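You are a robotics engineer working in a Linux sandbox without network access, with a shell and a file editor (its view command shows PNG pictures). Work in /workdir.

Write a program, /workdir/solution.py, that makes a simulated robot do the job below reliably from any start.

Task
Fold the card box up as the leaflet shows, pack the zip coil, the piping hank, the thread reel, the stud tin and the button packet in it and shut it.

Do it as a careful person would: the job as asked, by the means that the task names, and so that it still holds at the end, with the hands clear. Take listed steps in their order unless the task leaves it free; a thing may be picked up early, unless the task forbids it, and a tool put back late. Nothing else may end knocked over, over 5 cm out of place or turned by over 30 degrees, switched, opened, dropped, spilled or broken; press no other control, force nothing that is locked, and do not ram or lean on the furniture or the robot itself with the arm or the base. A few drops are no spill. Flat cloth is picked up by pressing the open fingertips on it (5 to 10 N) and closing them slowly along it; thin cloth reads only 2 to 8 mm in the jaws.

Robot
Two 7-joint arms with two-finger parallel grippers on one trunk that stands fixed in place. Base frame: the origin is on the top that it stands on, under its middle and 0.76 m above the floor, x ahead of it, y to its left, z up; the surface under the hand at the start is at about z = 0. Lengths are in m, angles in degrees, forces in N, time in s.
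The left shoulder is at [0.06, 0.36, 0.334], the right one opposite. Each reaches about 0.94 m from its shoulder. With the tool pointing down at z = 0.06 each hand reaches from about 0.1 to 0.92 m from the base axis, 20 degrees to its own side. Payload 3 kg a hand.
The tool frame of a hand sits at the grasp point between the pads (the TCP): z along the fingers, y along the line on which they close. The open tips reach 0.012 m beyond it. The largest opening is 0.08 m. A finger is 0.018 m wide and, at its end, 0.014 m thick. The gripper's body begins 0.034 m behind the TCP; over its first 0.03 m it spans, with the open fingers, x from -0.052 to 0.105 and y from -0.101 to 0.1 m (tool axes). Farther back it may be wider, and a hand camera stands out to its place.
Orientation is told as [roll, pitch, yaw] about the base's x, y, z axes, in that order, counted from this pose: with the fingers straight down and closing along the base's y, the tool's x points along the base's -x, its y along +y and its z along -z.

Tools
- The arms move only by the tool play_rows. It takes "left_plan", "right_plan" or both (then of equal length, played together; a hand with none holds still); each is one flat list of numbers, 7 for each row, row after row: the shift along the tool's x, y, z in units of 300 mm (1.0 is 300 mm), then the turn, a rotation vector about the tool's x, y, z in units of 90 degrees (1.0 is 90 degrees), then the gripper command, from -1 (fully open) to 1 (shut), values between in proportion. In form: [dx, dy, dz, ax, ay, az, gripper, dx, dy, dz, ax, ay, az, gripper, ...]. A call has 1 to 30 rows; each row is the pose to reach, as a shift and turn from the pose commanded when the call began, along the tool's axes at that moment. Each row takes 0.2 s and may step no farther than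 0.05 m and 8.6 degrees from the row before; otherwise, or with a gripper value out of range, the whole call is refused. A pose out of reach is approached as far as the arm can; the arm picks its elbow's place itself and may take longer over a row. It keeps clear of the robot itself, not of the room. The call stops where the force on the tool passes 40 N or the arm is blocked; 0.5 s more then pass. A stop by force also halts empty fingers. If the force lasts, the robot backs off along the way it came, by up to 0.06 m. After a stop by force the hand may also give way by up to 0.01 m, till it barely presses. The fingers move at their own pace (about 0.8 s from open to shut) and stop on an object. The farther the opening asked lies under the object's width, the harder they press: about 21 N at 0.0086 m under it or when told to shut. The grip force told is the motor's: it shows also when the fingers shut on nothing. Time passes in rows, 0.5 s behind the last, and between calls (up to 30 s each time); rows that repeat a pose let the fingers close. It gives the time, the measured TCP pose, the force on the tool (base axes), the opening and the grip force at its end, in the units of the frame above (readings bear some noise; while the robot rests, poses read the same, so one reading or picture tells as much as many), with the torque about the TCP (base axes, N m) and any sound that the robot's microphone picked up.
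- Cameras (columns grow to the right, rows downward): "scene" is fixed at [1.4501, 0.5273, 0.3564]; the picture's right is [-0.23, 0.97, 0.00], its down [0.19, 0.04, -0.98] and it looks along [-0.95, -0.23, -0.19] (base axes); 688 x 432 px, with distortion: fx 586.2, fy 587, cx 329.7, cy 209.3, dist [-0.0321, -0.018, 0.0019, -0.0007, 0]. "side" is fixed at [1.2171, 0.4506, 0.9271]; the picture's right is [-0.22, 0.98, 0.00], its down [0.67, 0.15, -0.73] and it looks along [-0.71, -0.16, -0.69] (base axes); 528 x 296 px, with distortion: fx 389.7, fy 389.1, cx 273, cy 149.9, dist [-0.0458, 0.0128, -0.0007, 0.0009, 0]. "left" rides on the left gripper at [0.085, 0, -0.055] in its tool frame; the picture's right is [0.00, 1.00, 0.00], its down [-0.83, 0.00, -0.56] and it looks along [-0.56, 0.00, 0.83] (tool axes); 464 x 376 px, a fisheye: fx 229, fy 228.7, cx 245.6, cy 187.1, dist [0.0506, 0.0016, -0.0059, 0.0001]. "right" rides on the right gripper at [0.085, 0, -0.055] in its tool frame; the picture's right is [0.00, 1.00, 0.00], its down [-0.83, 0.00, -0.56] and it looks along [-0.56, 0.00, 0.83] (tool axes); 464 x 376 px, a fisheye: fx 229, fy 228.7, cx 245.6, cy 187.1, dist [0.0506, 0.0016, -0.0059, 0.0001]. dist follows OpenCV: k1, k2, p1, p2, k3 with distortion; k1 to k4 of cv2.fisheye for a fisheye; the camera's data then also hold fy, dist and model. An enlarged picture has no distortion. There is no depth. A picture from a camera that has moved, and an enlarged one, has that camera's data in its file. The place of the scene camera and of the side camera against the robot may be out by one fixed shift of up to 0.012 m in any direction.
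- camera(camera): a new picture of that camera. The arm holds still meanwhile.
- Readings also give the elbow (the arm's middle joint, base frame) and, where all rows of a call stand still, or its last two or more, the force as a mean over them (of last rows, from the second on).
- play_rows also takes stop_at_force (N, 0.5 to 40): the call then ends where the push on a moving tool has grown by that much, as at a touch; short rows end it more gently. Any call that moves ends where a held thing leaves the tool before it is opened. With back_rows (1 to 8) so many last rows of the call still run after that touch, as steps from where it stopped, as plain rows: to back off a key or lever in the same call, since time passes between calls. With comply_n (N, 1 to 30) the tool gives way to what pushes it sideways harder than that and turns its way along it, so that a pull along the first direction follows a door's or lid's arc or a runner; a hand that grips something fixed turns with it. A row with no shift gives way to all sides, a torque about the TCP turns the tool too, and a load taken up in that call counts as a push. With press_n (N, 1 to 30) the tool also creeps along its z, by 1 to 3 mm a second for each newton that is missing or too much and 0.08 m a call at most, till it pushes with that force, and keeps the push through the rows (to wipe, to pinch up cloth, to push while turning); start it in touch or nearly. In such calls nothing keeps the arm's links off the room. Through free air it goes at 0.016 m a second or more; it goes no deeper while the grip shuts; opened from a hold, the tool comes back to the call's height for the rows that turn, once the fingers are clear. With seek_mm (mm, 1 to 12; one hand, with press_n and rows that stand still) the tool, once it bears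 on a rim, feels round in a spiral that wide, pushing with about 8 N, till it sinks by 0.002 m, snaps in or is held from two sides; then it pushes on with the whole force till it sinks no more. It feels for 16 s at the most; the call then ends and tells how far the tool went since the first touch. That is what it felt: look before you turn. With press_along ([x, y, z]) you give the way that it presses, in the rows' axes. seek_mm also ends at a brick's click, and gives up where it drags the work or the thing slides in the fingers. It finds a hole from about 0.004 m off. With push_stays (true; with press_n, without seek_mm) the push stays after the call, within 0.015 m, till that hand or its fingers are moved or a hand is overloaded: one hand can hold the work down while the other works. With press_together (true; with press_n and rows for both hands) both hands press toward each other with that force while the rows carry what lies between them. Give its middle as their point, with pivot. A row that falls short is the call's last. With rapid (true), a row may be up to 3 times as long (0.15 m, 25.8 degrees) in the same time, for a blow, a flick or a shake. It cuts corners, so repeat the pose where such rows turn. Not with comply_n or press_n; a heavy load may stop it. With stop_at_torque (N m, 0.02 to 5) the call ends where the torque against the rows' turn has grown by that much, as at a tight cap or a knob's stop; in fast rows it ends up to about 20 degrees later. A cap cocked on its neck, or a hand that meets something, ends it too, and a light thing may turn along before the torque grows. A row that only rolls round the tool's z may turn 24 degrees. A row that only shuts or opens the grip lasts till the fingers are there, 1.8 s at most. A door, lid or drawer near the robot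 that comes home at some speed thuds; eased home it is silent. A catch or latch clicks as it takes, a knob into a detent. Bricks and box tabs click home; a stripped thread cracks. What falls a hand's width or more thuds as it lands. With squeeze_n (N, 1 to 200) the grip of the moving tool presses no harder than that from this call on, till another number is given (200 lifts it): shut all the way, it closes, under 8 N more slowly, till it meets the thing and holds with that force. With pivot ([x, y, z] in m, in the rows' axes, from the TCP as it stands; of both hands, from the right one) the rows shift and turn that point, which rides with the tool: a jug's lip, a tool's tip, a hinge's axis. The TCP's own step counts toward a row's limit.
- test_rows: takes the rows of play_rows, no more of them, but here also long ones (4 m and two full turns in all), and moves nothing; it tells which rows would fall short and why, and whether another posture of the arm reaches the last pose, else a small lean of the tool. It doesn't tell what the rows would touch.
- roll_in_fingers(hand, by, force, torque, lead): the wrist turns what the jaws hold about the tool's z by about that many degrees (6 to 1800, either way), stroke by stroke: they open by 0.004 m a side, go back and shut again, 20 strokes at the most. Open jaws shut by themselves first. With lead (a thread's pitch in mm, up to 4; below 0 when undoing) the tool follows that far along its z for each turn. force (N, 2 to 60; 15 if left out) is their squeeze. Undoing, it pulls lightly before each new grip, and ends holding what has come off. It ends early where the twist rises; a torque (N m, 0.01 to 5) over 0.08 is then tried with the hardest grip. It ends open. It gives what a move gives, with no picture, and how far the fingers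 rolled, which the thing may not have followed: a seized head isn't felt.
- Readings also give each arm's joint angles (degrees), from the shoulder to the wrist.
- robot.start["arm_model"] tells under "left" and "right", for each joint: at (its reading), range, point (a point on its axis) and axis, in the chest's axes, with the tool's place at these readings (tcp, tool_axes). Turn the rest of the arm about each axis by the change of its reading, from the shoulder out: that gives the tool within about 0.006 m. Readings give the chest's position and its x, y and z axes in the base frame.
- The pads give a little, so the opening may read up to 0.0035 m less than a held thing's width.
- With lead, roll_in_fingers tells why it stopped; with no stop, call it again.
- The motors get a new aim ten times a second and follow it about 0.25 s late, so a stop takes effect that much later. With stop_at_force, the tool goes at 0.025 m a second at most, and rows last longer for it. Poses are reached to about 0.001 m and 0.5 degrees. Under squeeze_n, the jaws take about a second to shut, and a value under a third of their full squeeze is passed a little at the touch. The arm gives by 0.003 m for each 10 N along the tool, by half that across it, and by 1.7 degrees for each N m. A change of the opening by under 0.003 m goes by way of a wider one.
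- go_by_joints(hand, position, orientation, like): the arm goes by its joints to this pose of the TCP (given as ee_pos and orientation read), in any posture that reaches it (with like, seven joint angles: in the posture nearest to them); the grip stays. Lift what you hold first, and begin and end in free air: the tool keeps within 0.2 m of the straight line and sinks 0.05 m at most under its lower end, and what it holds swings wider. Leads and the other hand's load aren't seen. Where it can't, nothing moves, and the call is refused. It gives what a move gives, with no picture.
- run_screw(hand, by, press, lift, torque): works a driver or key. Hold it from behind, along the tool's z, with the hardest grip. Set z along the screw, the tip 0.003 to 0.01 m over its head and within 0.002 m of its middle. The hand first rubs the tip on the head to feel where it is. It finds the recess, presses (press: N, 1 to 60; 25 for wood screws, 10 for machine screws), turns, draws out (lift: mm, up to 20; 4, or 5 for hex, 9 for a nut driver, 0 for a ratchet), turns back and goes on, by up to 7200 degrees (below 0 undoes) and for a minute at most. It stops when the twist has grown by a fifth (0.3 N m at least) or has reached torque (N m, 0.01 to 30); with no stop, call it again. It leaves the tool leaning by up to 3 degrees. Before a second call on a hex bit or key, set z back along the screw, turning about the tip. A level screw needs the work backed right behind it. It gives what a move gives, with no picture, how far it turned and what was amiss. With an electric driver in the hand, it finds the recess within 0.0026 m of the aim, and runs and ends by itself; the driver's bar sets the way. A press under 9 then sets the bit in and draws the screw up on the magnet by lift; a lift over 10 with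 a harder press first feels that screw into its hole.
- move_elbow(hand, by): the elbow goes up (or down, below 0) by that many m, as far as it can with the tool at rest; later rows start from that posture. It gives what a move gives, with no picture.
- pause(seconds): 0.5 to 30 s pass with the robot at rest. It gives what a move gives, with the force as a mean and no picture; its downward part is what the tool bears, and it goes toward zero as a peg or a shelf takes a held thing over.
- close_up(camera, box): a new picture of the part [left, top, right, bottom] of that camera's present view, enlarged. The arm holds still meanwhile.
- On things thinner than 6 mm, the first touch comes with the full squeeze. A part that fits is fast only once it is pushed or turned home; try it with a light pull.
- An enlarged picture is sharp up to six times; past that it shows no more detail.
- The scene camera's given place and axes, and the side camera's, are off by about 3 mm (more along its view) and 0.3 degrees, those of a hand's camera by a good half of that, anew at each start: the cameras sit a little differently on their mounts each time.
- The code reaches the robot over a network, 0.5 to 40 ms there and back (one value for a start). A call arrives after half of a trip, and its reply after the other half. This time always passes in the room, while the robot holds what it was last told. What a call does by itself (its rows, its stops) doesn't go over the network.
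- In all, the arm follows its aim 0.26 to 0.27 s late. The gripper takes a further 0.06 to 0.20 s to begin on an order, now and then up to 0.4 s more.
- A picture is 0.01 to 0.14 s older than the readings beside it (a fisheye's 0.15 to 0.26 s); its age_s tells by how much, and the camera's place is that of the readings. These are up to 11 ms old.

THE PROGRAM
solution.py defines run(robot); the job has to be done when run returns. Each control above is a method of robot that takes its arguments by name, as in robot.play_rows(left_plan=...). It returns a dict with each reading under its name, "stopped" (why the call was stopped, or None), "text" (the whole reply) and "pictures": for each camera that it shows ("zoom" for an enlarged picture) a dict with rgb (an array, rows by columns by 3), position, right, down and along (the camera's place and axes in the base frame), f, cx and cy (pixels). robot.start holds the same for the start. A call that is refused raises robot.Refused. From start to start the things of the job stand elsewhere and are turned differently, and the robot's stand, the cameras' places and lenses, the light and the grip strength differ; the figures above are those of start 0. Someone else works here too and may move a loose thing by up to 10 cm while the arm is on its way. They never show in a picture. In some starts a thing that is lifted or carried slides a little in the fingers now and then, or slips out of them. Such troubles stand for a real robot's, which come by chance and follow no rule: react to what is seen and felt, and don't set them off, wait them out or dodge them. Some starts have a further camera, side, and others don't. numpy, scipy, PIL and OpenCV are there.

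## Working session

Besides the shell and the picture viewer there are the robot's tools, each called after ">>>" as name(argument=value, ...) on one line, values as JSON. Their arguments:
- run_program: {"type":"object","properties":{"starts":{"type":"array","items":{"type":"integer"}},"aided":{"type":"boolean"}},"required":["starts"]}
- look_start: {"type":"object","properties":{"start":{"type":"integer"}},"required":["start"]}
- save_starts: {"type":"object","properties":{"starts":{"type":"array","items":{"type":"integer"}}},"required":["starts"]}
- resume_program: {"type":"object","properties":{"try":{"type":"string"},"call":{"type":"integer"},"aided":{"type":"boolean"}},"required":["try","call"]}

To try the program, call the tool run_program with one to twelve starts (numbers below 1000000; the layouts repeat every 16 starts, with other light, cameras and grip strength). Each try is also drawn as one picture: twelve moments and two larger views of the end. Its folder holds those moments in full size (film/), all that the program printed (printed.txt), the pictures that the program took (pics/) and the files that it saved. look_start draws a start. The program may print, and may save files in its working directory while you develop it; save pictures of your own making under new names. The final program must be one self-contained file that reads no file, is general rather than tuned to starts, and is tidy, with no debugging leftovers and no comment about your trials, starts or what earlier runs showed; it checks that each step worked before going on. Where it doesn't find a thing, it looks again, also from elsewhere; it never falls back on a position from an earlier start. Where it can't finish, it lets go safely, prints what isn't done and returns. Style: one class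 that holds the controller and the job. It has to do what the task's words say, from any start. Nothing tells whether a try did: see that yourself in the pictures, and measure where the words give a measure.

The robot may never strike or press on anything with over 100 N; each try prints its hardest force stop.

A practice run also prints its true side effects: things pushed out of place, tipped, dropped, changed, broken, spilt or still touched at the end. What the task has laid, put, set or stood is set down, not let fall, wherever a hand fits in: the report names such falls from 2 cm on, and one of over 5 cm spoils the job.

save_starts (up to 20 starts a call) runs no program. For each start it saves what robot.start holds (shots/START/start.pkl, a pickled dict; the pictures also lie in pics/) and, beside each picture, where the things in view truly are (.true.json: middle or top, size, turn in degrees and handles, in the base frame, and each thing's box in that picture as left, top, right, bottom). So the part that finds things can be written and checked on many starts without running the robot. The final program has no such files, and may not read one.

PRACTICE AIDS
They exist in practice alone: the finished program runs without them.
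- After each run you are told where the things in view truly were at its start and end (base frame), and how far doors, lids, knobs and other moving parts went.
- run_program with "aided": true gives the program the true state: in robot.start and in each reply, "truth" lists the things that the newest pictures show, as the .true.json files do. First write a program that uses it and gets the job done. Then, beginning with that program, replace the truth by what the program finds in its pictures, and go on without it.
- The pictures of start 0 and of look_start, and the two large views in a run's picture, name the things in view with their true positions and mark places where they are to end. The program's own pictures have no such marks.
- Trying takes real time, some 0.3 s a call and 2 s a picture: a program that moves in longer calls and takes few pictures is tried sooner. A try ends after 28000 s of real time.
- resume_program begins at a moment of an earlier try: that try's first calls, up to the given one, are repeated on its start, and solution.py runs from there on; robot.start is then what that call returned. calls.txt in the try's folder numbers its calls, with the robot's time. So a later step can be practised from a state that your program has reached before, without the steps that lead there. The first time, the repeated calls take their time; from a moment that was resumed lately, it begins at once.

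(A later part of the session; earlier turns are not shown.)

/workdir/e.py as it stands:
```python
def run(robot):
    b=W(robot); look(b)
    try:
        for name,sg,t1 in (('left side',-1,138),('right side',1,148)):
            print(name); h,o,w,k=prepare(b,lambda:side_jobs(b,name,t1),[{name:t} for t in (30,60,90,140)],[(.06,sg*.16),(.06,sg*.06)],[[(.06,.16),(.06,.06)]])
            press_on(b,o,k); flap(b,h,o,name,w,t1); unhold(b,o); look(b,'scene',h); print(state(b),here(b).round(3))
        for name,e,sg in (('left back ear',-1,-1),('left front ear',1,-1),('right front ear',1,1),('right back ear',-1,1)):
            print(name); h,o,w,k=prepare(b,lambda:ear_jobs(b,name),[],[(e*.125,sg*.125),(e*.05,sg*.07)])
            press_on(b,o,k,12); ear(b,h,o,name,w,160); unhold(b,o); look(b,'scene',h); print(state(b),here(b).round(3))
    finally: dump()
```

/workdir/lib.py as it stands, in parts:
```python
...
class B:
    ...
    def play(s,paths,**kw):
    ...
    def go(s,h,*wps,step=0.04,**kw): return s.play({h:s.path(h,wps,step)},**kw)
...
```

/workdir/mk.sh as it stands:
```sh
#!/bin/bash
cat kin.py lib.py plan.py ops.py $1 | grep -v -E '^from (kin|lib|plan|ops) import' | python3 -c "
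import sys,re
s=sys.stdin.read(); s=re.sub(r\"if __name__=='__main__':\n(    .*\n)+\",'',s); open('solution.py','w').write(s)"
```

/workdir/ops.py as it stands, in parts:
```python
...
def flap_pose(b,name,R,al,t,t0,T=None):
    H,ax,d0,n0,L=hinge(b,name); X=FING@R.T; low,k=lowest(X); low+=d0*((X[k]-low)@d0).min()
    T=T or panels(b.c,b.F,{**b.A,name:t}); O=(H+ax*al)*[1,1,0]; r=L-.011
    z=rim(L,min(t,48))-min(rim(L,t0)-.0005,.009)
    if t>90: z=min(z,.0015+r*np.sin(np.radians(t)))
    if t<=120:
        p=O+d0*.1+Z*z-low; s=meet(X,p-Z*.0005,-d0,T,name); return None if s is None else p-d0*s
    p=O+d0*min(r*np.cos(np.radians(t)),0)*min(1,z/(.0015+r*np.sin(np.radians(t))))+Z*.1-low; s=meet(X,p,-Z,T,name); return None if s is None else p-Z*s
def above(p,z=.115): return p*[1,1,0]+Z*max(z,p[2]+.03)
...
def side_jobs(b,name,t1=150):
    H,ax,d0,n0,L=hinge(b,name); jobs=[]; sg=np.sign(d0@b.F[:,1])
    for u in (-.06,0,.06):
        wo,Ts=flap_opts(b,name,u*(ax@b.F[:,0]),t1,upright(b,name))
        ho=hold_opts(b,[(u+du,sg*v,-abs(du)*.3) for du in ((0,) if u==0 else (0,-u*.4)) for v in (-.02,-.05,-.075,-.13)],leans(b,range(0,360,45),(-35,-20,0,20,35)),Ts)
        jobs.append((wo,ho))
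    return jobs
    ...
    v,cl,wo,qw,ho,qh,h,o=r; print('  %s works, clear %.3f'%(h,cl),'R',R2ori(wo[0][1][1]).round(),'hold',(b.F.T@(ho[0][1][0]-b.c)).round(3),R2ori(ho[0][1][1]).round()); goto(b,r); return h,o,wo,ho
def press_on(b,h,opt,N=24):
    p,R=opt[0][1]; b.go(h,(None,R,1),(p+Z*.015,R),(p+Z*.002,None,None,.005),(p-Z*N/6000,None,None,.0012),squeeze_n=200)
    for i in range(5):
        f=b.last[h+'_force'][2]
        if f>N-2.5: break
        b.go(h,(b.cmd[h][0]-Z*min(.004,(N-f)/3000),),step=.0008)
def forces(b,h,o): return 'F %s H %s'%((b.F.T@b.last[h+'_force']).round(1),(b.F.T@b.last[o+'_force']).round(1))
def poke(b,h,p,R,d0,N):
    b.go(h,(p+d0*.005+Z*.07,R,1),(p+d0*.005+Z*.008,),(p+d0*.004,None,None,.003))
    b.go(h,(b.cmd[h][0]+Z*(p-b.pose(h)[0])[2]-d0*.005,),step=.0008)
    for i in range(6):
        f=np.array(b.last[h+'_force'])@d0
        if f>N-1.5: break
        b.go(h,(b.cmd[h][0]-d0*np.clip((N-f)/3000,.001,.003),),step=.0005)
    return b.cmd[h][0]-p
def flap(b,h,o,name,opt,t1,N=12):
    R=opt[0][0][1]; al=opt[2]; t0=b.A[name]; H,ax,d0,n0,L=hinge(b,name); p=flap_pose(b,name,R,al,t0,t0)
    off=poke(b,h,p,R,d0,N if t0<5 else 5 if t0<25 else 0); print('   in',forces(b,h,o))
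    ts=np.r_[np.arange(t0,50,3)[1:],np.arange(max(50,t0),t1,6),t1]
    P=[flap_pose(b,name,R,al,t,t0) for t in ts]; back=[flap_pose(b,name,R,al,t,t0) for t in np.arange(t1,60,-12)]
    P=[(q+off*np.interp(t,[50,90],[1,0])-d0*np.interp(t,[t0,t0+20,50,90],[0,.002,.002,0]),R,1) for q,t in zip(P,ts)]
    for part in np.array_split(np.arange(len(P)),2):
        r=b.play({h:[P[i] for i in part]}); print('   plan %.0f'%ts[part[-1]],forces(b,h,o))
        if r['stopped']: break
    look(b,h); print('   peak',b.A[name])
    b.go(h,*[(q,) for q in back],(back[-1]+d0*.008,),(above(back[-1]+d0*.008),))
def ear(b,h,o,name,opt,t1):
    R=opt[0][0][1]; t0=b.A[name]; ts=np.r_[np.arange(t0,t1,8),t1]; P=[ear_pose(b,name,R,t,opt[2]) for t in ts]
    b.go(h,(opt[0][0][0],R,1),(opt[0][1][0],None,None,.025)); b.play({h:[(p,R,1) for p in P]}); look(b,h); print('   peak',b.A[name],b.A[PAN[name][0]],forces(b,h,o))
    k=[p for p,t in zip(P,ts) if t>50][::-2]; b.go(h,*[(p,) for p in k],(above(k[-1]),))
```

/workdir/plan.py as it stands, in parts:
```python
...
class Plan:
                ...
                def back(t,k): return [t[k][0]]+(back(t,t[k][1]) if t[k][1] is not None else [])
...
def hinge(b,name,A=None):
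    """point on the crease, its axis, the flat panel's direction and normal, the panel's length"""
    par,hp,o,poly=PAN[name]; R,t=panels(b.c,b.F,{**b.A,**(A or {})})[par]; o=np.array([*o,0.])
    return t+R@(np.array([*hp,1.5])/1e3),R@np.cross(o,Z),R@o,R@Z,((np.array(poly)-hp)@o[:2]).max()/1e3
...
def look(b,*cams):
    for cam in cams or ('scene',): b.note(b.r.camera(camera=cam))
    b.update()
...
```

>>> run_program(starts=[0], aided=true)

```text
start 0: the program crashed; ended at 30 s after 16 calls; force stops 0; side effects: none; picture: runs/037_start0/film.png
truly, at the start (base frame, m): card box middle [0.252, 0.255, 0.002], turned 87.0 degrees; zip coil middle [0.609, 0.349, 0.017], turned 171.0 degrees; card box inside top [0.251, 0.255, 0.003], turned 87.0 degrees; piping hank middle [0.595, 0.26, 0.016], turned 171.0 degrees; thread reel middle [0.528, 0.322, 0.018], turned 171.0 degrees; stud tin middle [0.512, 0.213, 0.015], turned 171.0 degrees; button packet middle [0.58, 0.166, 0.016], turned 171.0 degrees; card box right front ear middle [0.371, 0.377, 0.002], turned to -0.0 degrees (shut 90.0, open 0.0); card box right side middle [0.258, 0.383, 0.002], turned to 0.0 degrees (shut 90.0, open 0.0); card box left front ear middle [0.359, 0.122, 0.002], turned to -0.0 degrees (shut 90.0, open 0.0); card box inner wall middle [0.425, 0.247, 0.002], turned to -0.0 degrees (shut 90.0, open 0.0); card box wall top middle [0.395, 0.248, 0.002], turned to -0.0 degrees (shut 90.0, open 0.0); card box front wall middle [0.366, 0.249, 0.002], turned to -0.0 degrees (shut 90.0, open 0.0); leaflet middle [0.301, -0.117, 0.133], turned 172.0 degrees; notions tray middle [0.559, 0.266, 0.006], turned 171.0 degrees; card box right back ear middle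 [0.146, 0.388, 0.002], turned to 0.0 degrees (shut 90.0, open 0.0)
truly, at the end (base frame, m): card box middle [0.254, 0.257, 0.002], turned 87.0 degrees; zip coil middle [0.609, 0.349, 0.017], turned 171.0 degrees; card box inside top [0.252, 0.257, 0.003], turned 87.0 degrees; piping hank middle [0.595, 0.26, 0.016], turned 171.0 degrees; thread reel middle [0.528, 0.322, 0.018], turned 171.0 degrees; stud tin middle [0.512, 0.213, 0.015], turned 171.0 degrees; button packet middle [0.58, 0.166, 0.016], turned 171.0 degrees; card box left front ear middle [0.36, 0.124, 0.009], turned to 0.1 degrees (shut 90.0, open 0.0); card box left side middle [0.247, 0.13, 0.009], turned to 15.3 degrees (shut 90.0, open 0.0); card box right side middle [0.26, 0.385, 0.002], turned to -0.0 degrees (shut 90.0, open 0.0); card box right front ear middle [0.373, 0.379, 0.002], turned to 0.6 degrees (shut 90.0, open 0.0); card box front wall middle [0.367, 0.251, 0.002], turned to 0.5 degrees (shut 90.0, open 0.0); card box wall top middle [0.397, 0.25, 0.002], turned to -0.0 degrees (shut 90.0, open 0.0); card box right back ear middle [0.148, 0.391, 0.002], turned to 0.1 degrees (shut 90.0, open 0.0); card box left back ear middle [0.135, 0.136, 0.009], turned to -0.0 degrees (shut 90.0, open 0.0); card box inner wall middle [0.426, 0.248, 0.002], turned to -0.0 degrees (shut 90.0, open 0.0)
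truly, parts that move: card box right front ear turns from 90 (shut) to 0 (open) degrees: -0 at the start, -0 to 0.6 on the way, 0.6 at the end; card box right side turns from 90 (shut) to 0 (open) degrees: 0 at the start, -0.1 to 0 on the way, -0 at the end; card box left front ear turns from 90 (shut) to 0 (open) degrees: -0 at the start, -0 to 0.1 on the way, 0.1 at the end; card box inner wall turns from 90 (shut) to 0 (open) degrees: -0 at the start, -0 to -0 on the way, -0 at the end; card box wall top turns from 90 (shut) to 0 (open) degrees: -0 at the start, -0 to -0 on the way, -0 at the end; card box front wall turns from 90 (shut) to 0 (open) degrees: -0 at the start, -0 to 0.6 on the way, 0.5 at the end; card box right back ear turns from 90 (shut) to 0 (open) degrees: 0 at the start, 0 to 0.1 on the way, 0.1 at the end; card box left side turns from 90 (shut) to 0 (open) degrees: 0 at the start, -0.1 to 15.3 on the way, 15.3 at the end
left side
  right works, clear 0.013 R [ 0.  0. 87.] hold [0.056 0.13  0.018] [ 0. 20. -3.]
   in F [ -0.5 -12.    4.2] H [-6.1  1.7 29.1]
   plan 48 F [ 0.1  1.  -0.2] H [-3.5  8.3 26.3]
   plan 138 F [0.2 0.2 0.5] H [-4.6  7.6 26.6]
   peak 15.3
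{'left side': 15} [ 0.254  0.257 -3.   ]
right side
  tried 3 5.6s [[0.254, 0.257, -3.0], [0.238, 0.233, -42.943], [0.249, 0.21, -51.641]]
Traceback (most recent call last):
  File "solution.py", line 674, in run
    print(name); h,o,w,k=prepare(b,lambda:side_jobs(b,name,t1),[{name:t} for t in (30,60,90,140)],[(.06,sg*.16),(.06,sg*.06)],[[(.06,.16),(.06,.06)]])
                         ~~~~~~~^^^^^^^^^^^^^^^^^^^^^^^^^^^^^^^^^^^^^^^^^^^^^^^^^^^^^^^^^^^^^^^^^^^^^^^^^^^^^^^^^^^^^^^^^^^^^^^^^^^^^^^^^^^^^^^^^^^^^^
  File "solution.py", line 638, in prepare
    if best and (not r or best[0]>r[1]+.003): shift(b,best[1]); r=best_pair(b,jobs())
                                              ~~~~~^^^^^^^^^^^
  File "solution.py", line 611, in shift
    v,cl,wo,qw,ho,qh,h,o=r; goto(b,r); p,R=wo[0][1]; print('  shift',h,wo[2],'clear %.3f'%cl,X[n-1].round(3))
    ^^^^^^^^^^^^^^^^^^^^
TypeError: cannot unpack non-iterable NoneType object
```

```bash
cd /workdir; python3 - <<'E'
s=open('ops.py').read()
a=s.index("def flap(b,h,o"); b=s.index("def ear(b,")
s=s[:a]+'''def crack(b,h,o,name,opt,N=12,t1=30):
    R=opt[0][0][1]; al=opt[2]; H,ax,d0,n0,L=hinge(b,name)
    for i in range(3):
        t0=b.A[name]
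        if t0>5: break
        p=flap_pose(b,name,R,al,t0,t0); off=poke(b,h,p,R,d0,N); print('   in',forces(b,h,o)); ts=np.arange(t0,t1+1,3)[1:]
        b.play({h:[(flap_pose(b,name,R,al,t,t0)+off-d0*np.interp(t,[t0,t0+20],[0,.002]),R,1) for t in ts]}); print('   up',forces(b,h,o))
        b.go(h,(b.cmd[h][0]+d0*.02,None,None,.007)); look(b,h); print('   set',b.A[name])
def flap(b,h,o,name,opt,t1):
    R=opt[0][0][1]; al=opt[2]; t0=b.A[name]; H,ax,d0,n0,L=hinge(b,name); p=flap_pose(b,name,R,al,t0,t0)
    off=poke(b,h,p,R,d0,6 if t0<25 else 0,False); print('   in',forces(b,h,o))
    ts=np.r_[np.arange(t0,50,3)[1:],np.arange(max(50,t0),t1,6),t1]
    P=[flap_pose(b,name,R,al,t,t0) for t in ts]; back=[flap_pose(b,name,R,al,t,t0) for t in np.arange(t1,60,-12)]
    P=[(q+off*np.interp(t,[50,90],[1,0])-d0*np.interp(t,[t0,t0+20,50,90],[0,.002,.002,0]),R,1) for q,t in zip(P,ts)]
    for part in np.array_split(np.arange(len(P)),2):
        r=b.play({h:[P[i] for i in part]}); print('   plan %.0f'%ts[part[-1]],forces(b,h,o))
        if r['stopped']: break
    look(b,h); print('   peak',b.A[name])
    b.go(h,*[(q,) for q in back],(back[-1]+d0*.008,),(above(back[-1]+d0*.008),))
'''+s[b:]
s=s.replace("""def poke(b,h,p,R,d0,N):
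    b.go(h,(p+d0*.005+Z*.07,R,1),(p+d0*.005+Z*.008,),(p+d0*.004,None,None,.003))""","""def poke(b,h,p,R,d0,N,high=True):
    b.go(h,((p+d0*.005)*[1,1,0]+Z*b.cmd[h][0][2],R,1),(p+d0*.005+Z*.008,),(p+d0*.004,None,None,.003))""")
open('ops.py','w').write(s)
s=open('e.py').read()
s=s.replace("press_on(b,o,k); flap(","press_on(b,o,k); crack(b,h,o,name,w); flap(")
open('e.py','w').write(s)
E
./mk.sh e.py; export OMP_NUM_THREADS=1 OPENBLAS_NUM_THREADS=1; python3 fake.py 0 | tail -2
```

```text
   peak 0.0 76 F [-0.3 -0.2 -0.5] H [ 0.2  0.  -0.2]
{'right side': 76, 'right front ear': 80, 'right back ear': 80, 'left side': 76, 'left front ear': 80, 'left back ear': 80} [  0.331   0.229 -90.542]
```

>>> run_program(starts=[0], aided=true)

```text
start 0: the program crashed; ended at 53 s after 35 calls; force stops 2, the hardest at 40 N; side effects: none; picture: runs/038_start0/film.png
truly, at the start (base frame, m): card box middle [0.252, 0.255, 0.002], turned 87.0 degrees; zip coil middle [0.609, 0.349, 0.017], turned 171.0 degrees; card box inside top [0.251, 0.255, 0.003], turned 87.0 degrees; piping hank middle [0.595, 0.26, 0.016], turned 171.0 degrees; thread reel middle [0.528, 0.322, 0.018], turned 171.0 degrees; stud tin middle [0.512, 0.213, 0.015], turned 171.0 degrees; button packet middle [0.58, 0.166, 0.016], turned 171.0 degrees; card box right front ear middle [0.371, 0.377, 0.002], turned to -0.0 degrees (shut 90.0, open 0.0); card box right side middle [0.258, 0.383, 0.002], turned to 0.0 degrees (shut 90.0, open 0.0); card box left front ear middle [0.359, 0.122, 0.002], turned to -0.0 degrees (shut 90.0, open 0.0); card box inner wall middle [0.425, 0.247, 0.002], turned to -0.0 degrees (shut 90.0, open 0.0); card box wall top middle [0.395, 0.248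, 0.002], turned to -0.0 degrees (shut 90.0, open 0.0); card box front wall middle [0.366, 0.249, 0.002], turned to -0.0 degrees (shut 90.0, open 0.0); leaflet middle [0.301, -0.117, 0.133], turned 172.0 degrees; notions tray middle [0.559, 0.266, 0.006], turned 171.0 degrees; card box right back ear middle [0.146, 0.388, 0.002], turned to 0.0 degrees (shut 90.0, open 0.0)
truly, at the end (base frame, m): card box middle [0.251, 0.307, 0.002], turned 90.0 degrees; zip coil middle [0.609, 0.349, 0.017], turned 171.0 degrees; card box inside top [0.249, 0.307, 0.003], turned 90.0 degrees; piping hank middle [0.595, 0.26, 0.016], turned 171.0 degrees; thread reel middle [0.528, 0.322, 0.018], turned 171.0 degrees; stud tin middle [0.512, 0.213, 0.015], turned 171.0 degrees; button packet middle [0.58, 0.166, 0.016], turned 171.0 degrees; card box left front ear middle [0.363, 0.181, 0.014], turned to -0.0 degrees (shut 90.0, open 0.0); card box left side middle [0.25, 0.181, 0.014], turned to 27.4 degrees (shut 90.0, open 0.0); card box right front ear middle [0.365, 0.434, 0.002], turned to 0.7 degrees (shut 90.0, open 0.0); card box right side middle [0.252, 0.435, 0.002], turned to 1.2 degrees (shut 90.0, open 0.0); card box front wall middle [0.364, 0.306, 0.002], turned to 0.2 degrees (shut 90.0, open 0.0); card box wall top middle [0.394, 0.305, 0.002], turned to -0.0 degrees (shut 90.0, open 0.0); card box inner wall middle [0.424, 0.305, 0.002], turned to -0.0 degrees (shut 90.0, open 0.0); card box left back ear middle [0.138, 0.182, 0.014], turned to -0.1 degrees (shut 90.0, open 0.0); card box right back ear middle [0.14, 0.435, 0.002], turned to 0.1 degrees (shut 90.0, open 0.0)
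truly, parts that move: card box right front ear turns from 90 (shut) to 0 (open) degrees: -0 at the start, -0 to 0.7 on the way, 0.7 at the end; card box right side turns from 90 (shut) to 0 (open) degrees: 0 at the start, -0.1 to 7.8 on the way, 1.2 at the end; card box left front ear turns from 90 (shut) to 0 (open) degrees: -0 at the start, -0 to 0.1 on the way, -0 at the end; card box inner wall turns from 90 (shut) to 0 (open) degrees: -0 at the start, -0 to -0 on the way, -0 at the end; card box wall top turns from 90 (shut) to 0 (open) degrees: -0 at the start, -0 to -0 on the way, -0 at the end; card box front wall turns from 90 (shut) to 0 (open) degrees: -0 at the start, -0 to 1 on the way, 0.2 at the end; card box right back ear turns from 90 (shut) to 0 (open) degrees: 0 at the start, 0 to 0.1 on the way, 0.1 at the end; card box left side turns from 90 (shut) to 0 (open) degrees: 0 at the start, -0.1 to 38 on the way, 27.4 at the end
left side
  right works, clear 0.013 R [ 0.  0. 87.] hold [0.056 0.13  0.018] [ 0. 20. -3.]
   in F [ -1.2 -12.3   3.4] H [-5.5  1.7 28.5]
   up F [  0.3 -22.    1.1] H [-3.9  6.8 27.1]
   set 1.1
   in F [ -0.6 -15.7   4.7] H [-4.6  5.7 26.7]
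   up F [  0.3 -26.6   2. ] H [-3.4 13.6 25.5]
   set 1.0
   in F [  0.1 -10.5   1.2] H [-2.8  8.3 26.8]
   up F [  0.7 -24.3   1.5] H [-2.5 11.3 26.2]
   set 1.0
   in F [ 1.  -5.   0.9] H [-1.6  9.1 26.2]
   plan 49 F [ -1.1 -34.8   4. ] H [-0.2 19.2 25. ]
STOP stopped in row 8 (right hand): the force on the tool passed its limit at 40 N (the reading
   plan 138 F [-0.5 -1.2 -0.6] H [-0.1  2.1  2.3]
   peak 38.0
STOP stopped in row 2 (left hand): the force on the tool passed its limit at 40 N (the readings
{'right side': 1, 'left side': 27} [0.251 0.307 0.   ]
right side
  tried 3 4.9s [[0.251, 0.307, 0.0], [0.238, 0.254, -44.634], [0.249, 0.21, -51.641]]
Traceback (most recent call last):
  File "solution.py", line 682, in run
    print(name); h,o,w,k=prepare(b,lambda:side_jobs(b,name,t1),[{name:t} for t in (30,60,90,140)],[(.06,sg*.16),(.06,sg*.06)],[[(.06,.16),(.06,.06)]])
                         ~~~~~~~^^^^^^^^^^^^^^^^^^^^^^^^^^^^^^^^^^^^^^^^^^^^^^^^^^^^^^^^^^^^^^^^^^^^^^^^^^^^^^^^^^^^^^^^^^^^^^^^^^^^^^^^^^^^^^^^^^^^^^
  File "solution.py", line 638, in prepare
    if best and (not r or best[0]>r[1]+.003): shift(b,best[1]); r=best_pair(b,jobs())
                                              ~~~~~^^^^^^^^^^^
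  File "solution.py", line 611, in shift
    v,cl,wo,qw,ho,qh,h,o=r; goto(b,r); p,R=wo[0][1]; print('  shift',h,wo[2],'clear %.3f'%cl,X[n-1].round(3))
    ^^^^^^^^^^^^^^^^^^^^
TypeError: cannot unpack non-iterable NoneType object
```

```bash
cd /workdir; sed -i 's/for v in (-.02,-.05,-.075,-.13)\]/for v in (.0,-.035,-.068)]/; s/def press_on(b,h,opt,N=24)/def press_on(b,h,opt,N=22)/; s/(p-Z\*N\/6000,None/(p-Z*N\/9000,None/; s/def crack(b,h,o,name,opt,N=12/def crack(b,h,o,name,opt,N=11/' ops.py; ./mk.sh e.py; export OMP_NUM_THREADS=1 OPENBLAS_NUM_THREADS=1; python3 fake.py 0 | grep -v "^   [a-z]"
```

```text
left side
  right works, clear 0.007 R [ 0.  0. 87.] hold [0.06  0.068 0.018] [ 0. 35. 42.]
{'left side': 76} [ 0.252  0.255 -3.   ]
right side
  tried 5 6.4s [[0.252, 0.255, -3.0], [0.238, 0.233, -42.943], [0.249, 0.21, -51.641]]
  shift right left side clear 0.018 [  0.249   0.21  -51.641]
  left works, clear 0.017 R [ -15.    0. -142.] hold [ 0.    -0.064  0.018] [  0. -20.  38.]
{'right side': 76, 'left side': 76} [  0.249   0.21  -51.641]
left back ear
  tried 12 5.1s [[0.249, 0.21, -51.641], [0.234, 0.239, -39.177], [0.261, 0.278, -9.522]]
  shift left right side clear 0.016 [ 0.261  0.278 -9.522]
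  right works, clear 0.015 R [  0.   0. 125.] hold [ 0.167 -0.07   0.017] [  0.  18. -10.]
{'right side': 76, 'left side': 76, 'left back ear': 80} [ 0.261  0.278 -9.522]
left front ear
  tried 16 10.0s [[0.261, 0.278, -9.522], [0.231, 0.264, -51.805], [0.331, 0.229, -90.542]]
  shift right left side clear 0.018 [  0.331   0.229 -90.542]
  right works, clear 0.016 R [ 0.  0. 44.] hold [-0.113 -0.003  0.017] [ 0. 18. 29.]
{'right side': 76, 'left side': 76, 'left front ear': 80, 'left back ear': 80} [  0.331   0.229 -90.542]
right front ear
  right works, clear 0.018 R [  0.   0. -46.] hold [-0.17   0.07   0.015] [ 0.  0. 89.]
{'right side': 76, 'right front ear': 80, 'left side': 76, 'left front ear': 80, 'left back ear': 80} [  0.331   0.229 -90.542]
right back ear
  left works, clear 0.018 R [ 0.  0. -1.] hold [0.112 0.    0.017] [  0. -18.  89.]
{'right side': 76, 'right front ear': 80, 'right back ear': 80, 'left side': 76, 'left front ear': 80, 'left back ear': 80} [  0.331   0.229 -90.542]
```

>>> run_program(starts=[0], aided=true)

```text
start 0: the program crashed; ended at 37 s after 23 calls; force stops 1, the hardest at 40 N; side effects: none; picture: runs/039_start0/film.png
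truly, at the start (base frame, m): card box middle [0.252, 0.255, 0.002], turned 87.0 degrees; zip coil middle [0.609, 0.349, 0.017], turned 171.0 degrees; card box inside top [0.251, 0.255, 0.003], turned 87.0 degrees; piping hank middle [0.595, 0.26, 0.016], turned 171.0 degrees; thread reel middle [0.528, 0.322, 0.018], turned 171.0 degrees; stud tin middle [0.512, 0.213, 0.015], turned 171.0 degrees; button packet middle [0.58, 0.166, 0.016], turned 171.0 degrees; card box right front ear middle [0.371, 0.377, 0.002], turned to -0.0 degrees (shut 90.0, open 0.0); card box right side middle [0.258, 0.383, 0.002], turned to 0.0 degrees (shut 90.0, open 0.0); card box left front ear middle [0.359, 0.122, 0.002], turned to -0.0 degrees (shut 90.0, open 0.0); card box inner wall middle [0.425, 0.247, 0.002], turned to -0.0 degrees (shut 90.0, open 0.0); card box wall top middle [0.395, 0.248, 0.002], turned to -0.0 degrees (shut 90.0, open 0.0); card box front wall middle [0.366, 0.249, 0.002], turned to -0.0 degrees (shut 90.0, open 0.0); leaflet middle [0.301, -0.117, 0.133], turned 172.0 degrees; notions tray middle [0.559, 0.266, 0.006], turned 171.0 degrees; card box right back ear middle [0.146, 0.388, 0.002], turned to 0.0 degrees (shut 90.0, open 0.0)
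truly, at the end (base frame, m): card box middle [0.253, 0.316, 0.002], turned 89.0 degrees; zip coil middle [0.609, 0.349, 0.017], turned 171.0 degrees; card box inside top [0.251, 0.316, 0.003], turned 89.0 degrees; piping hank middle [0.595, 0.26, 0.016], turned 171.0 degrees; thread reel middle [0.528, 0.322, 0.018], turned 171.0 degrees; stud tin middle [0.512, 0.213, 0.015], turned 171.0 degrees; button packet middle [0.58, 0.166, 0.016], turned 171.0 degrees; card box front wall middle [0.366, 0.314, 0.002], turned to 0.0 degrees (shut 90.0, open 0.0); card box left side middle [0.25, 0.193, 0.017], turned to 34.7 degrees (shut 90.0, open 0.0); card box left front ear middle [0.362, 0.191, 0.017], turned to 0.0 degrees (shut 90.0, open 0.0); card box wall top middle [0.396, 0.313, 0.002], turned to 0.0 degrees (shut 90.0, open 0.0); card box inner wall middle [0.425, 0.312, 0.002], turned to 0.0 degrees (shut 90.0, open 0.0); card box right front ear middle [0.368, 0.442, 0.002], turned to 0.1 degrees (shut 90.0, open 0.0); card box right side middle [0.256, 0.445, 0.002], turned to 0.5 degrees (shut 90.0, open 0.0); card box left back ear middle [0.137, 0.196, 0.017], turned to 0.0 degrees (shut 90.0, open 0.0); card box back wall middle [0.139, 0.319, 0.002], turned to 0.0 degrees (shut 90.0, open 0.0)
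truly, parts that move: card box right front ear turns from 90 (shut) to 0 (open) degrees: -0 at the start, -0 to 0.1 on the way, 0.1 at the end; card box right side turns from 90 (shut) to 0 (open) degrees: 0 at the start, 0 to 0.5 on the way, 0.5 at the end; card box left front ear turns from 90 (shut) to 0 (open) degrees: -0 at the start, -0 to -0 on the way, 0 at the end; card box inner wall turns from 90 (shut) to 0 (open) degrees: -0 at the start, -0 to -0 on the way, 0 at the end; card box wall top turns from 90 (shut) to 0 (open) degrees: -0 at the start, -0 to -0 on the way, 0 at the end; card box front wall turns from 90 (shut) to 0 (open) degrees: -0 at the start, -0 to 0.3 on the way, 0 at the end; card box right back ear turns from 90 (shut) to 0 (open) degrees: 0 at the start, 0 to 0 on the way, 0 at the end; card box left side turns from 90 (shut) to 0 (open) degrees: 0 at the start, 0 to 72.5 on the way, 34.7 at the end
left side
  right works, clear 0.007 R [ 0.  0. 87.] hold [0.06  0.068 0.018] [ 0. 35. 42.]
   in F [ -1.4 -10.1   3. ] H [-4.7  1.6 23.4]
   up F [ -0.2 -11.8   1.7] H [-4.1  5.2 22.3]
   set 7.1
   in F [-1.6 -7.6  0.1] H [-3.5  5.7 23. ]
   plan 50 F [ -2.9 -13.9   9.4] H [-3.2  7.2 21.2]
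STOP stopped in row 6 (right hand): the force on the tool passed its limit at 40 N (the reading
   plan 138 F [-1.4 -4.   0.9] H [-1.5  2.5 15.6]
   peak 72.5
{'left side': 35} [ 0.253  0.316 -1.   ]
right side
  tried 3 7.1s [[0.253, 0.316, -1.0], [0.238, 0.254, -44.634], [0.249, 0.21, -51.641]]
Traceback (most recent call last):
  File "solution.py", line 682, in run
    print(name); h,o,w,k=prepare(b,lambda:side_jobs(b,name,t1),[{name:t} for t in (30,60,90,140)],[(.06,sg*.16),(.06,sg*.06)],[[(.06,.16),(.06,.06)]])
                         ~~~~~~~^^^^^^^^^^^^^^^^^^^^^^^^^^^^^^^^^^^^^^^^^^^^^^^^^^^^^^^^^^^^^^^^^^^^^^^^^^^^^^^^^^^^^^^^^^^^^^^^^^^^^^^^^^^^^^^^^^^^^^
  File "solution.py", line 638, in prepare
    if best and (not r or best[0]>r[1]+.003): shift(b,best[1]); r=best_pair(b,jobs())
                                              ~~~~~^^^^^^^^^^^
  File "solution.py", line 611, in shift
    v,cl,wo,qw,ho,qh,h,o=r; goto(b,r); p,R=wo[0][1]; print('  shift',h,wo[2],'clear %.3f'%cl,X[n-1].round(3))
    ^^^^^^^^^^^^^^^^^^^^
TypeError: cannot unpack non-iterable NoneType object
```

```bash
cd /workdir; sed -i 's/z=rim(L,min(t,48))-/z=rim(L,min(t,64))-/; s/def press_on(b,h,opt,N=22)/def press_on(b,h,opt,N=25)/; s/off\*np.interp(t,\[50,90\],\[1,0\])-d0\*np.interp(t,\[t0,t0+20,50,90\],\[0,.002,.002,0\])/off*np.interp(t,[64,90],[1,0])-d0*np.interp(t,[t0,t0+20,40,64],[0,.001,.001,0])/; s/ts=np.r_\[np.arange(t0,50,3)\[1:\],np.arange(max(50,t0),t1,6),t1\]/ts=np.r_[np.arange(t0,64,3.5)[1:],np.arange(max(64,t0),t1,6),t1]/; s/np.array_split(np.arange(len(P)),2)/np.array_split(np.arange(len(P)),4)/' ops.py; ./mk.sh e.py; export OMP_NUM_THREADS=1 OPENBLAS_NUM_THREADS=1; python3 fake.py 0 | tail -1
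```

```text
{'right side': 76, 'right front ear': 80, 'right back ear': 80, 'left side': 76, 'left front ear': 80, 'left back ear': 80} [  0.331   0.229 -90.542]
```

>>> run_program(starts=[0], aided=true)

```text
start 0: the program crashed; ended at 151 s after 83 calls; force stops 0; side effects: kit box left back ear is still touched; picture: runs/040_start0/film.png
truly, at the start (base frame, m): card box middle [0.252, 0.255, 0.002], turned 87.0 degrees; zip coil middle [0.609, 0.349, 0.017], turned 171.0 degrees; card box inside top [0.251, 0.255, 0.003], turned 87.0 degrees; piping hank middle [0.595, 0.26, 0.016], turned 171.0 degrees; thread reel middle [0.528, 0.322, 0.018], turned 171.0 degrees; stud tin middle [0.512, 0.213, 0.015], turned 171.0 degrees; button packet middle [0.58, 0.166, 0.016], turned 171.0 degrees; card box right front ear middle [0.371, 0.377, 0.002], turned to -0.0 degrees (shut 90.0, open 0.0); card box right side middle [0.258, 0.383, 0.002], turned to 0.0 degrees (shut 90.0, open 0.0); card box left front ear middle [0.359, 0.122, 0.002], turned to -0.0 degrees (shut 90.0, open 0.0); card box inner wall middle [0.425, 0.247, 0.002], turned to -0.0 degrees (shut 90.0, open 0.0); card box wall top middle [0.395, 0.248, 0.002], turned to -0.0 degrees (shut 90.0, open 0.0); card box front wall middle [0.366, 0.249, 0.002], turned to -0.0 degrees (shut 90.0, open 0.0); leaflet middle [0.301, -0.117, 0.133], turned 172.0 degrees; notions tray middle [0.559, 0.266, 0.006], turned 171.0 degrees; card box right back ear middle [0.146, 0.388, 0.002], turned to 0.0 degrees (shut 90.0, open 0.0)
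truly, at the end (base frame, m): card box middle [0.269, 0.286, 0.002], turned 82.0 degrees; zip coil middle [0.609, 0.349, 0.017], turned 171.0 degrees; card box inside top [0.267, 0.286, 0.003], turned 82.0 degrees; piping hank middle [0.595, 0.26, 0.016], turned 171.0 degrees; thread reel middle [0.528, 0.322, 0.018], turned 171.0 degrees; stud tin middle [0.512, 0.213, 0.015], turned 171.0 degrees; button packet middle [0.58, 0.166, 0.016], turned 171.0 degrees; card box left back ear middle [0.167, 0.214, 0.037], turned to 76.6 degrees (shut 90.0, open 0.0); card box back wall middle [0.157, 0.302, 0.002], turned to 0.0 degrees (shut 90.0, open 0.0); card box right front ear middle [0.396, 0.379, 0.026], turned to -1.9 degrees (shut 90.0, open 0.0); card box lid middle [0.05, 0.318, 0.002], turned to -0.0 degrees (shut 90.0, open 0.0); card box left lid wing middle [0.029, 0.202, 0.002], turned to 0.1 degrees (shut 90.0, open 0.0); card box left side middle [0.252, 0.175, 0.026], turned to 65.8 degrees (shut 90.0, open 0.0); card box inner wall middle [0.439, 0.261, 0.002], turned to -0.0 degrees (shut 90.0, open 0.0); card box wall top middle [0.41, 0.265, 0.002], turned to 0.3 degrees (shut 90.0, open 0.0); card box front wall middle [0.381, 0.27, 0.002], turned to -0.0 degrees (shut 90.0, open 0.0)
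truly, parts that move: card box right front ear turns from 90 (shut) to 0 (open) degrees: -0 at the start, -12.1 to -0 on the way, -1.9 at the end; card box right side turns from 90 (shut) to 0 (open) degrees: 0 at the start, 0 to 141.4 on the way, 71.8 at the end; card box left front ear turns from 90 (shut) to 0 (open) degrees: -0 at the start, -2.1 to -0 on the way, -1.1 at the end; card box inner wall turns from 90 (shut) to 0 (open) degrees: -0 at the start, -0 to -0 on the way, -0 at the end; card box wall top turns from 90 (shut) to 0 (open) degrees: -0 at the start, -0 to 0.3 on the way, 0.3 at the end; card box front wall turns from 90 (shut) to 0 (open) degrees: -0 at the start, -0 to 0.2 on the way, -0 at the end; card box right back ear turns from 90 (shut) to 0 (open) degrees: 0 at the start, -12 to 0.1 on the way, -1.9 at the end; card box left side turns from 90 (shut) to 0 (open) degrees: 0 at the start, 0 to 135.7 on the way, 65.8 at the end
349], [0.261, 0.278, -9.522]]
  shift left right side clear 0.015 [ 0.261  0.278 -9.522]
   gripped 0.0028 [-0.2, 0.5, 3.7]
   moved 0.0029 [-1.0, -1.6, 4.1]
   at [  0.263   0.288 -10.   ]
  right works, clear 0.018 R [  0. -15. 125.] hold [ 0.113 -0.003  0.017] [   0.  -18. -130.]
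!! right hand out of reach, approached as far as the arm can: row 8 (row 8: the arm would meet the robot's body; short by 0.007 m and 0.0 degrees)
   peak 34.9 93.5 F [-1.4 -0.9  0.8] H [-1.7 -0.7 10.8]
!! right hand out of reach, approached as far as the arm can: row 7 (row 7: the arm would meet the robot's body; short by 0.006 m and 0.0 degrees)
{'right side': 72, 'right front ear': -2, 'right back ear': -2, 'left side': 66, 'left front ear': -1, 'left back ear': 77} [ 0.269  0.286 -8.   ]
left front ear
  right works, clear 0.009 R [  0. -15.  82.] hold [0.172 0.067 0.017] [  0. -18. -68.]
posture off [-42.  -0.  42.   0.  -1.  -1.   1.]
Traceback (most recent call last):
  File "solution.py", line 685, in run
    print(name); h,o,w,k=prepare(b,lambda:ear_jobs(b,name),[],[(e*.125,sg*.125),(e*.05,sg*.07)])
                         ~~~~~~~^^^^^^^^^^^^^^^^^^^^^^^^^^^^^^^^^^^^^^^^^^^^^^^^^^^^^^^^^^^^^^^^
  File "solution.py", line 639, in prepare
    v,cl,wo,qw,ho,qh,h,o=r; print('  %s works, clear %.3f'%(h,cl),'R',R2ori(wo[0][1][1]).round(),'hold',(b.F.T@(ho[0][1][0]-b.c)).round(3),R2ori(ho[0][1][1]).round()); goto(b,r); return h,o,wo,ho
                                                                                                                                                                        ~~~~^^^^^
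  File "solution.py", line 602, in goto
    for a,path in legs: b.travel(a,None,path)
                        ~~~~~~~~^^^^^^^^^^^^^
  File "solution.py", line 371, in travel
    rep=s.note(s.r.go_by_joints(hand=h,position=list(T[:3,3]),orientation=list(R2ori(T[:3,:3])),like=q2a(h,x))); s.cmd[h]=(T[:3,3],T[:3,:3])
               ~~~~~~~~~~~~~~~~^^^^^^^^^^^^^^^^^^^^^^^^^^^^^^^^^^^^^^^^^^^^^^^^^^^^^^^^^^^^^^^^^^^^^^^^^^^^^^^
Refused: it found no way there; nothing moved
```

```bash
cd /workdir && wc -l *.py && ls runs | tail -5
```

```text
    15 an.py
    25 cam.py
    10 e.py
    91 e_drag.py
    85 e_flap.py
    73 e_onehand.py
    33 e_poke.py
    35 fake.py
    86 kin.py
    33 lay.py
     6 lg.py
   102 lib.py
    13 mont.py
   209 ops.py
   289 plan.py
    21 scan.py
   687 solution.py
     8 t.py
  1821 total
036_start0
037_start0
038_start0
039_start0
040_start0
```

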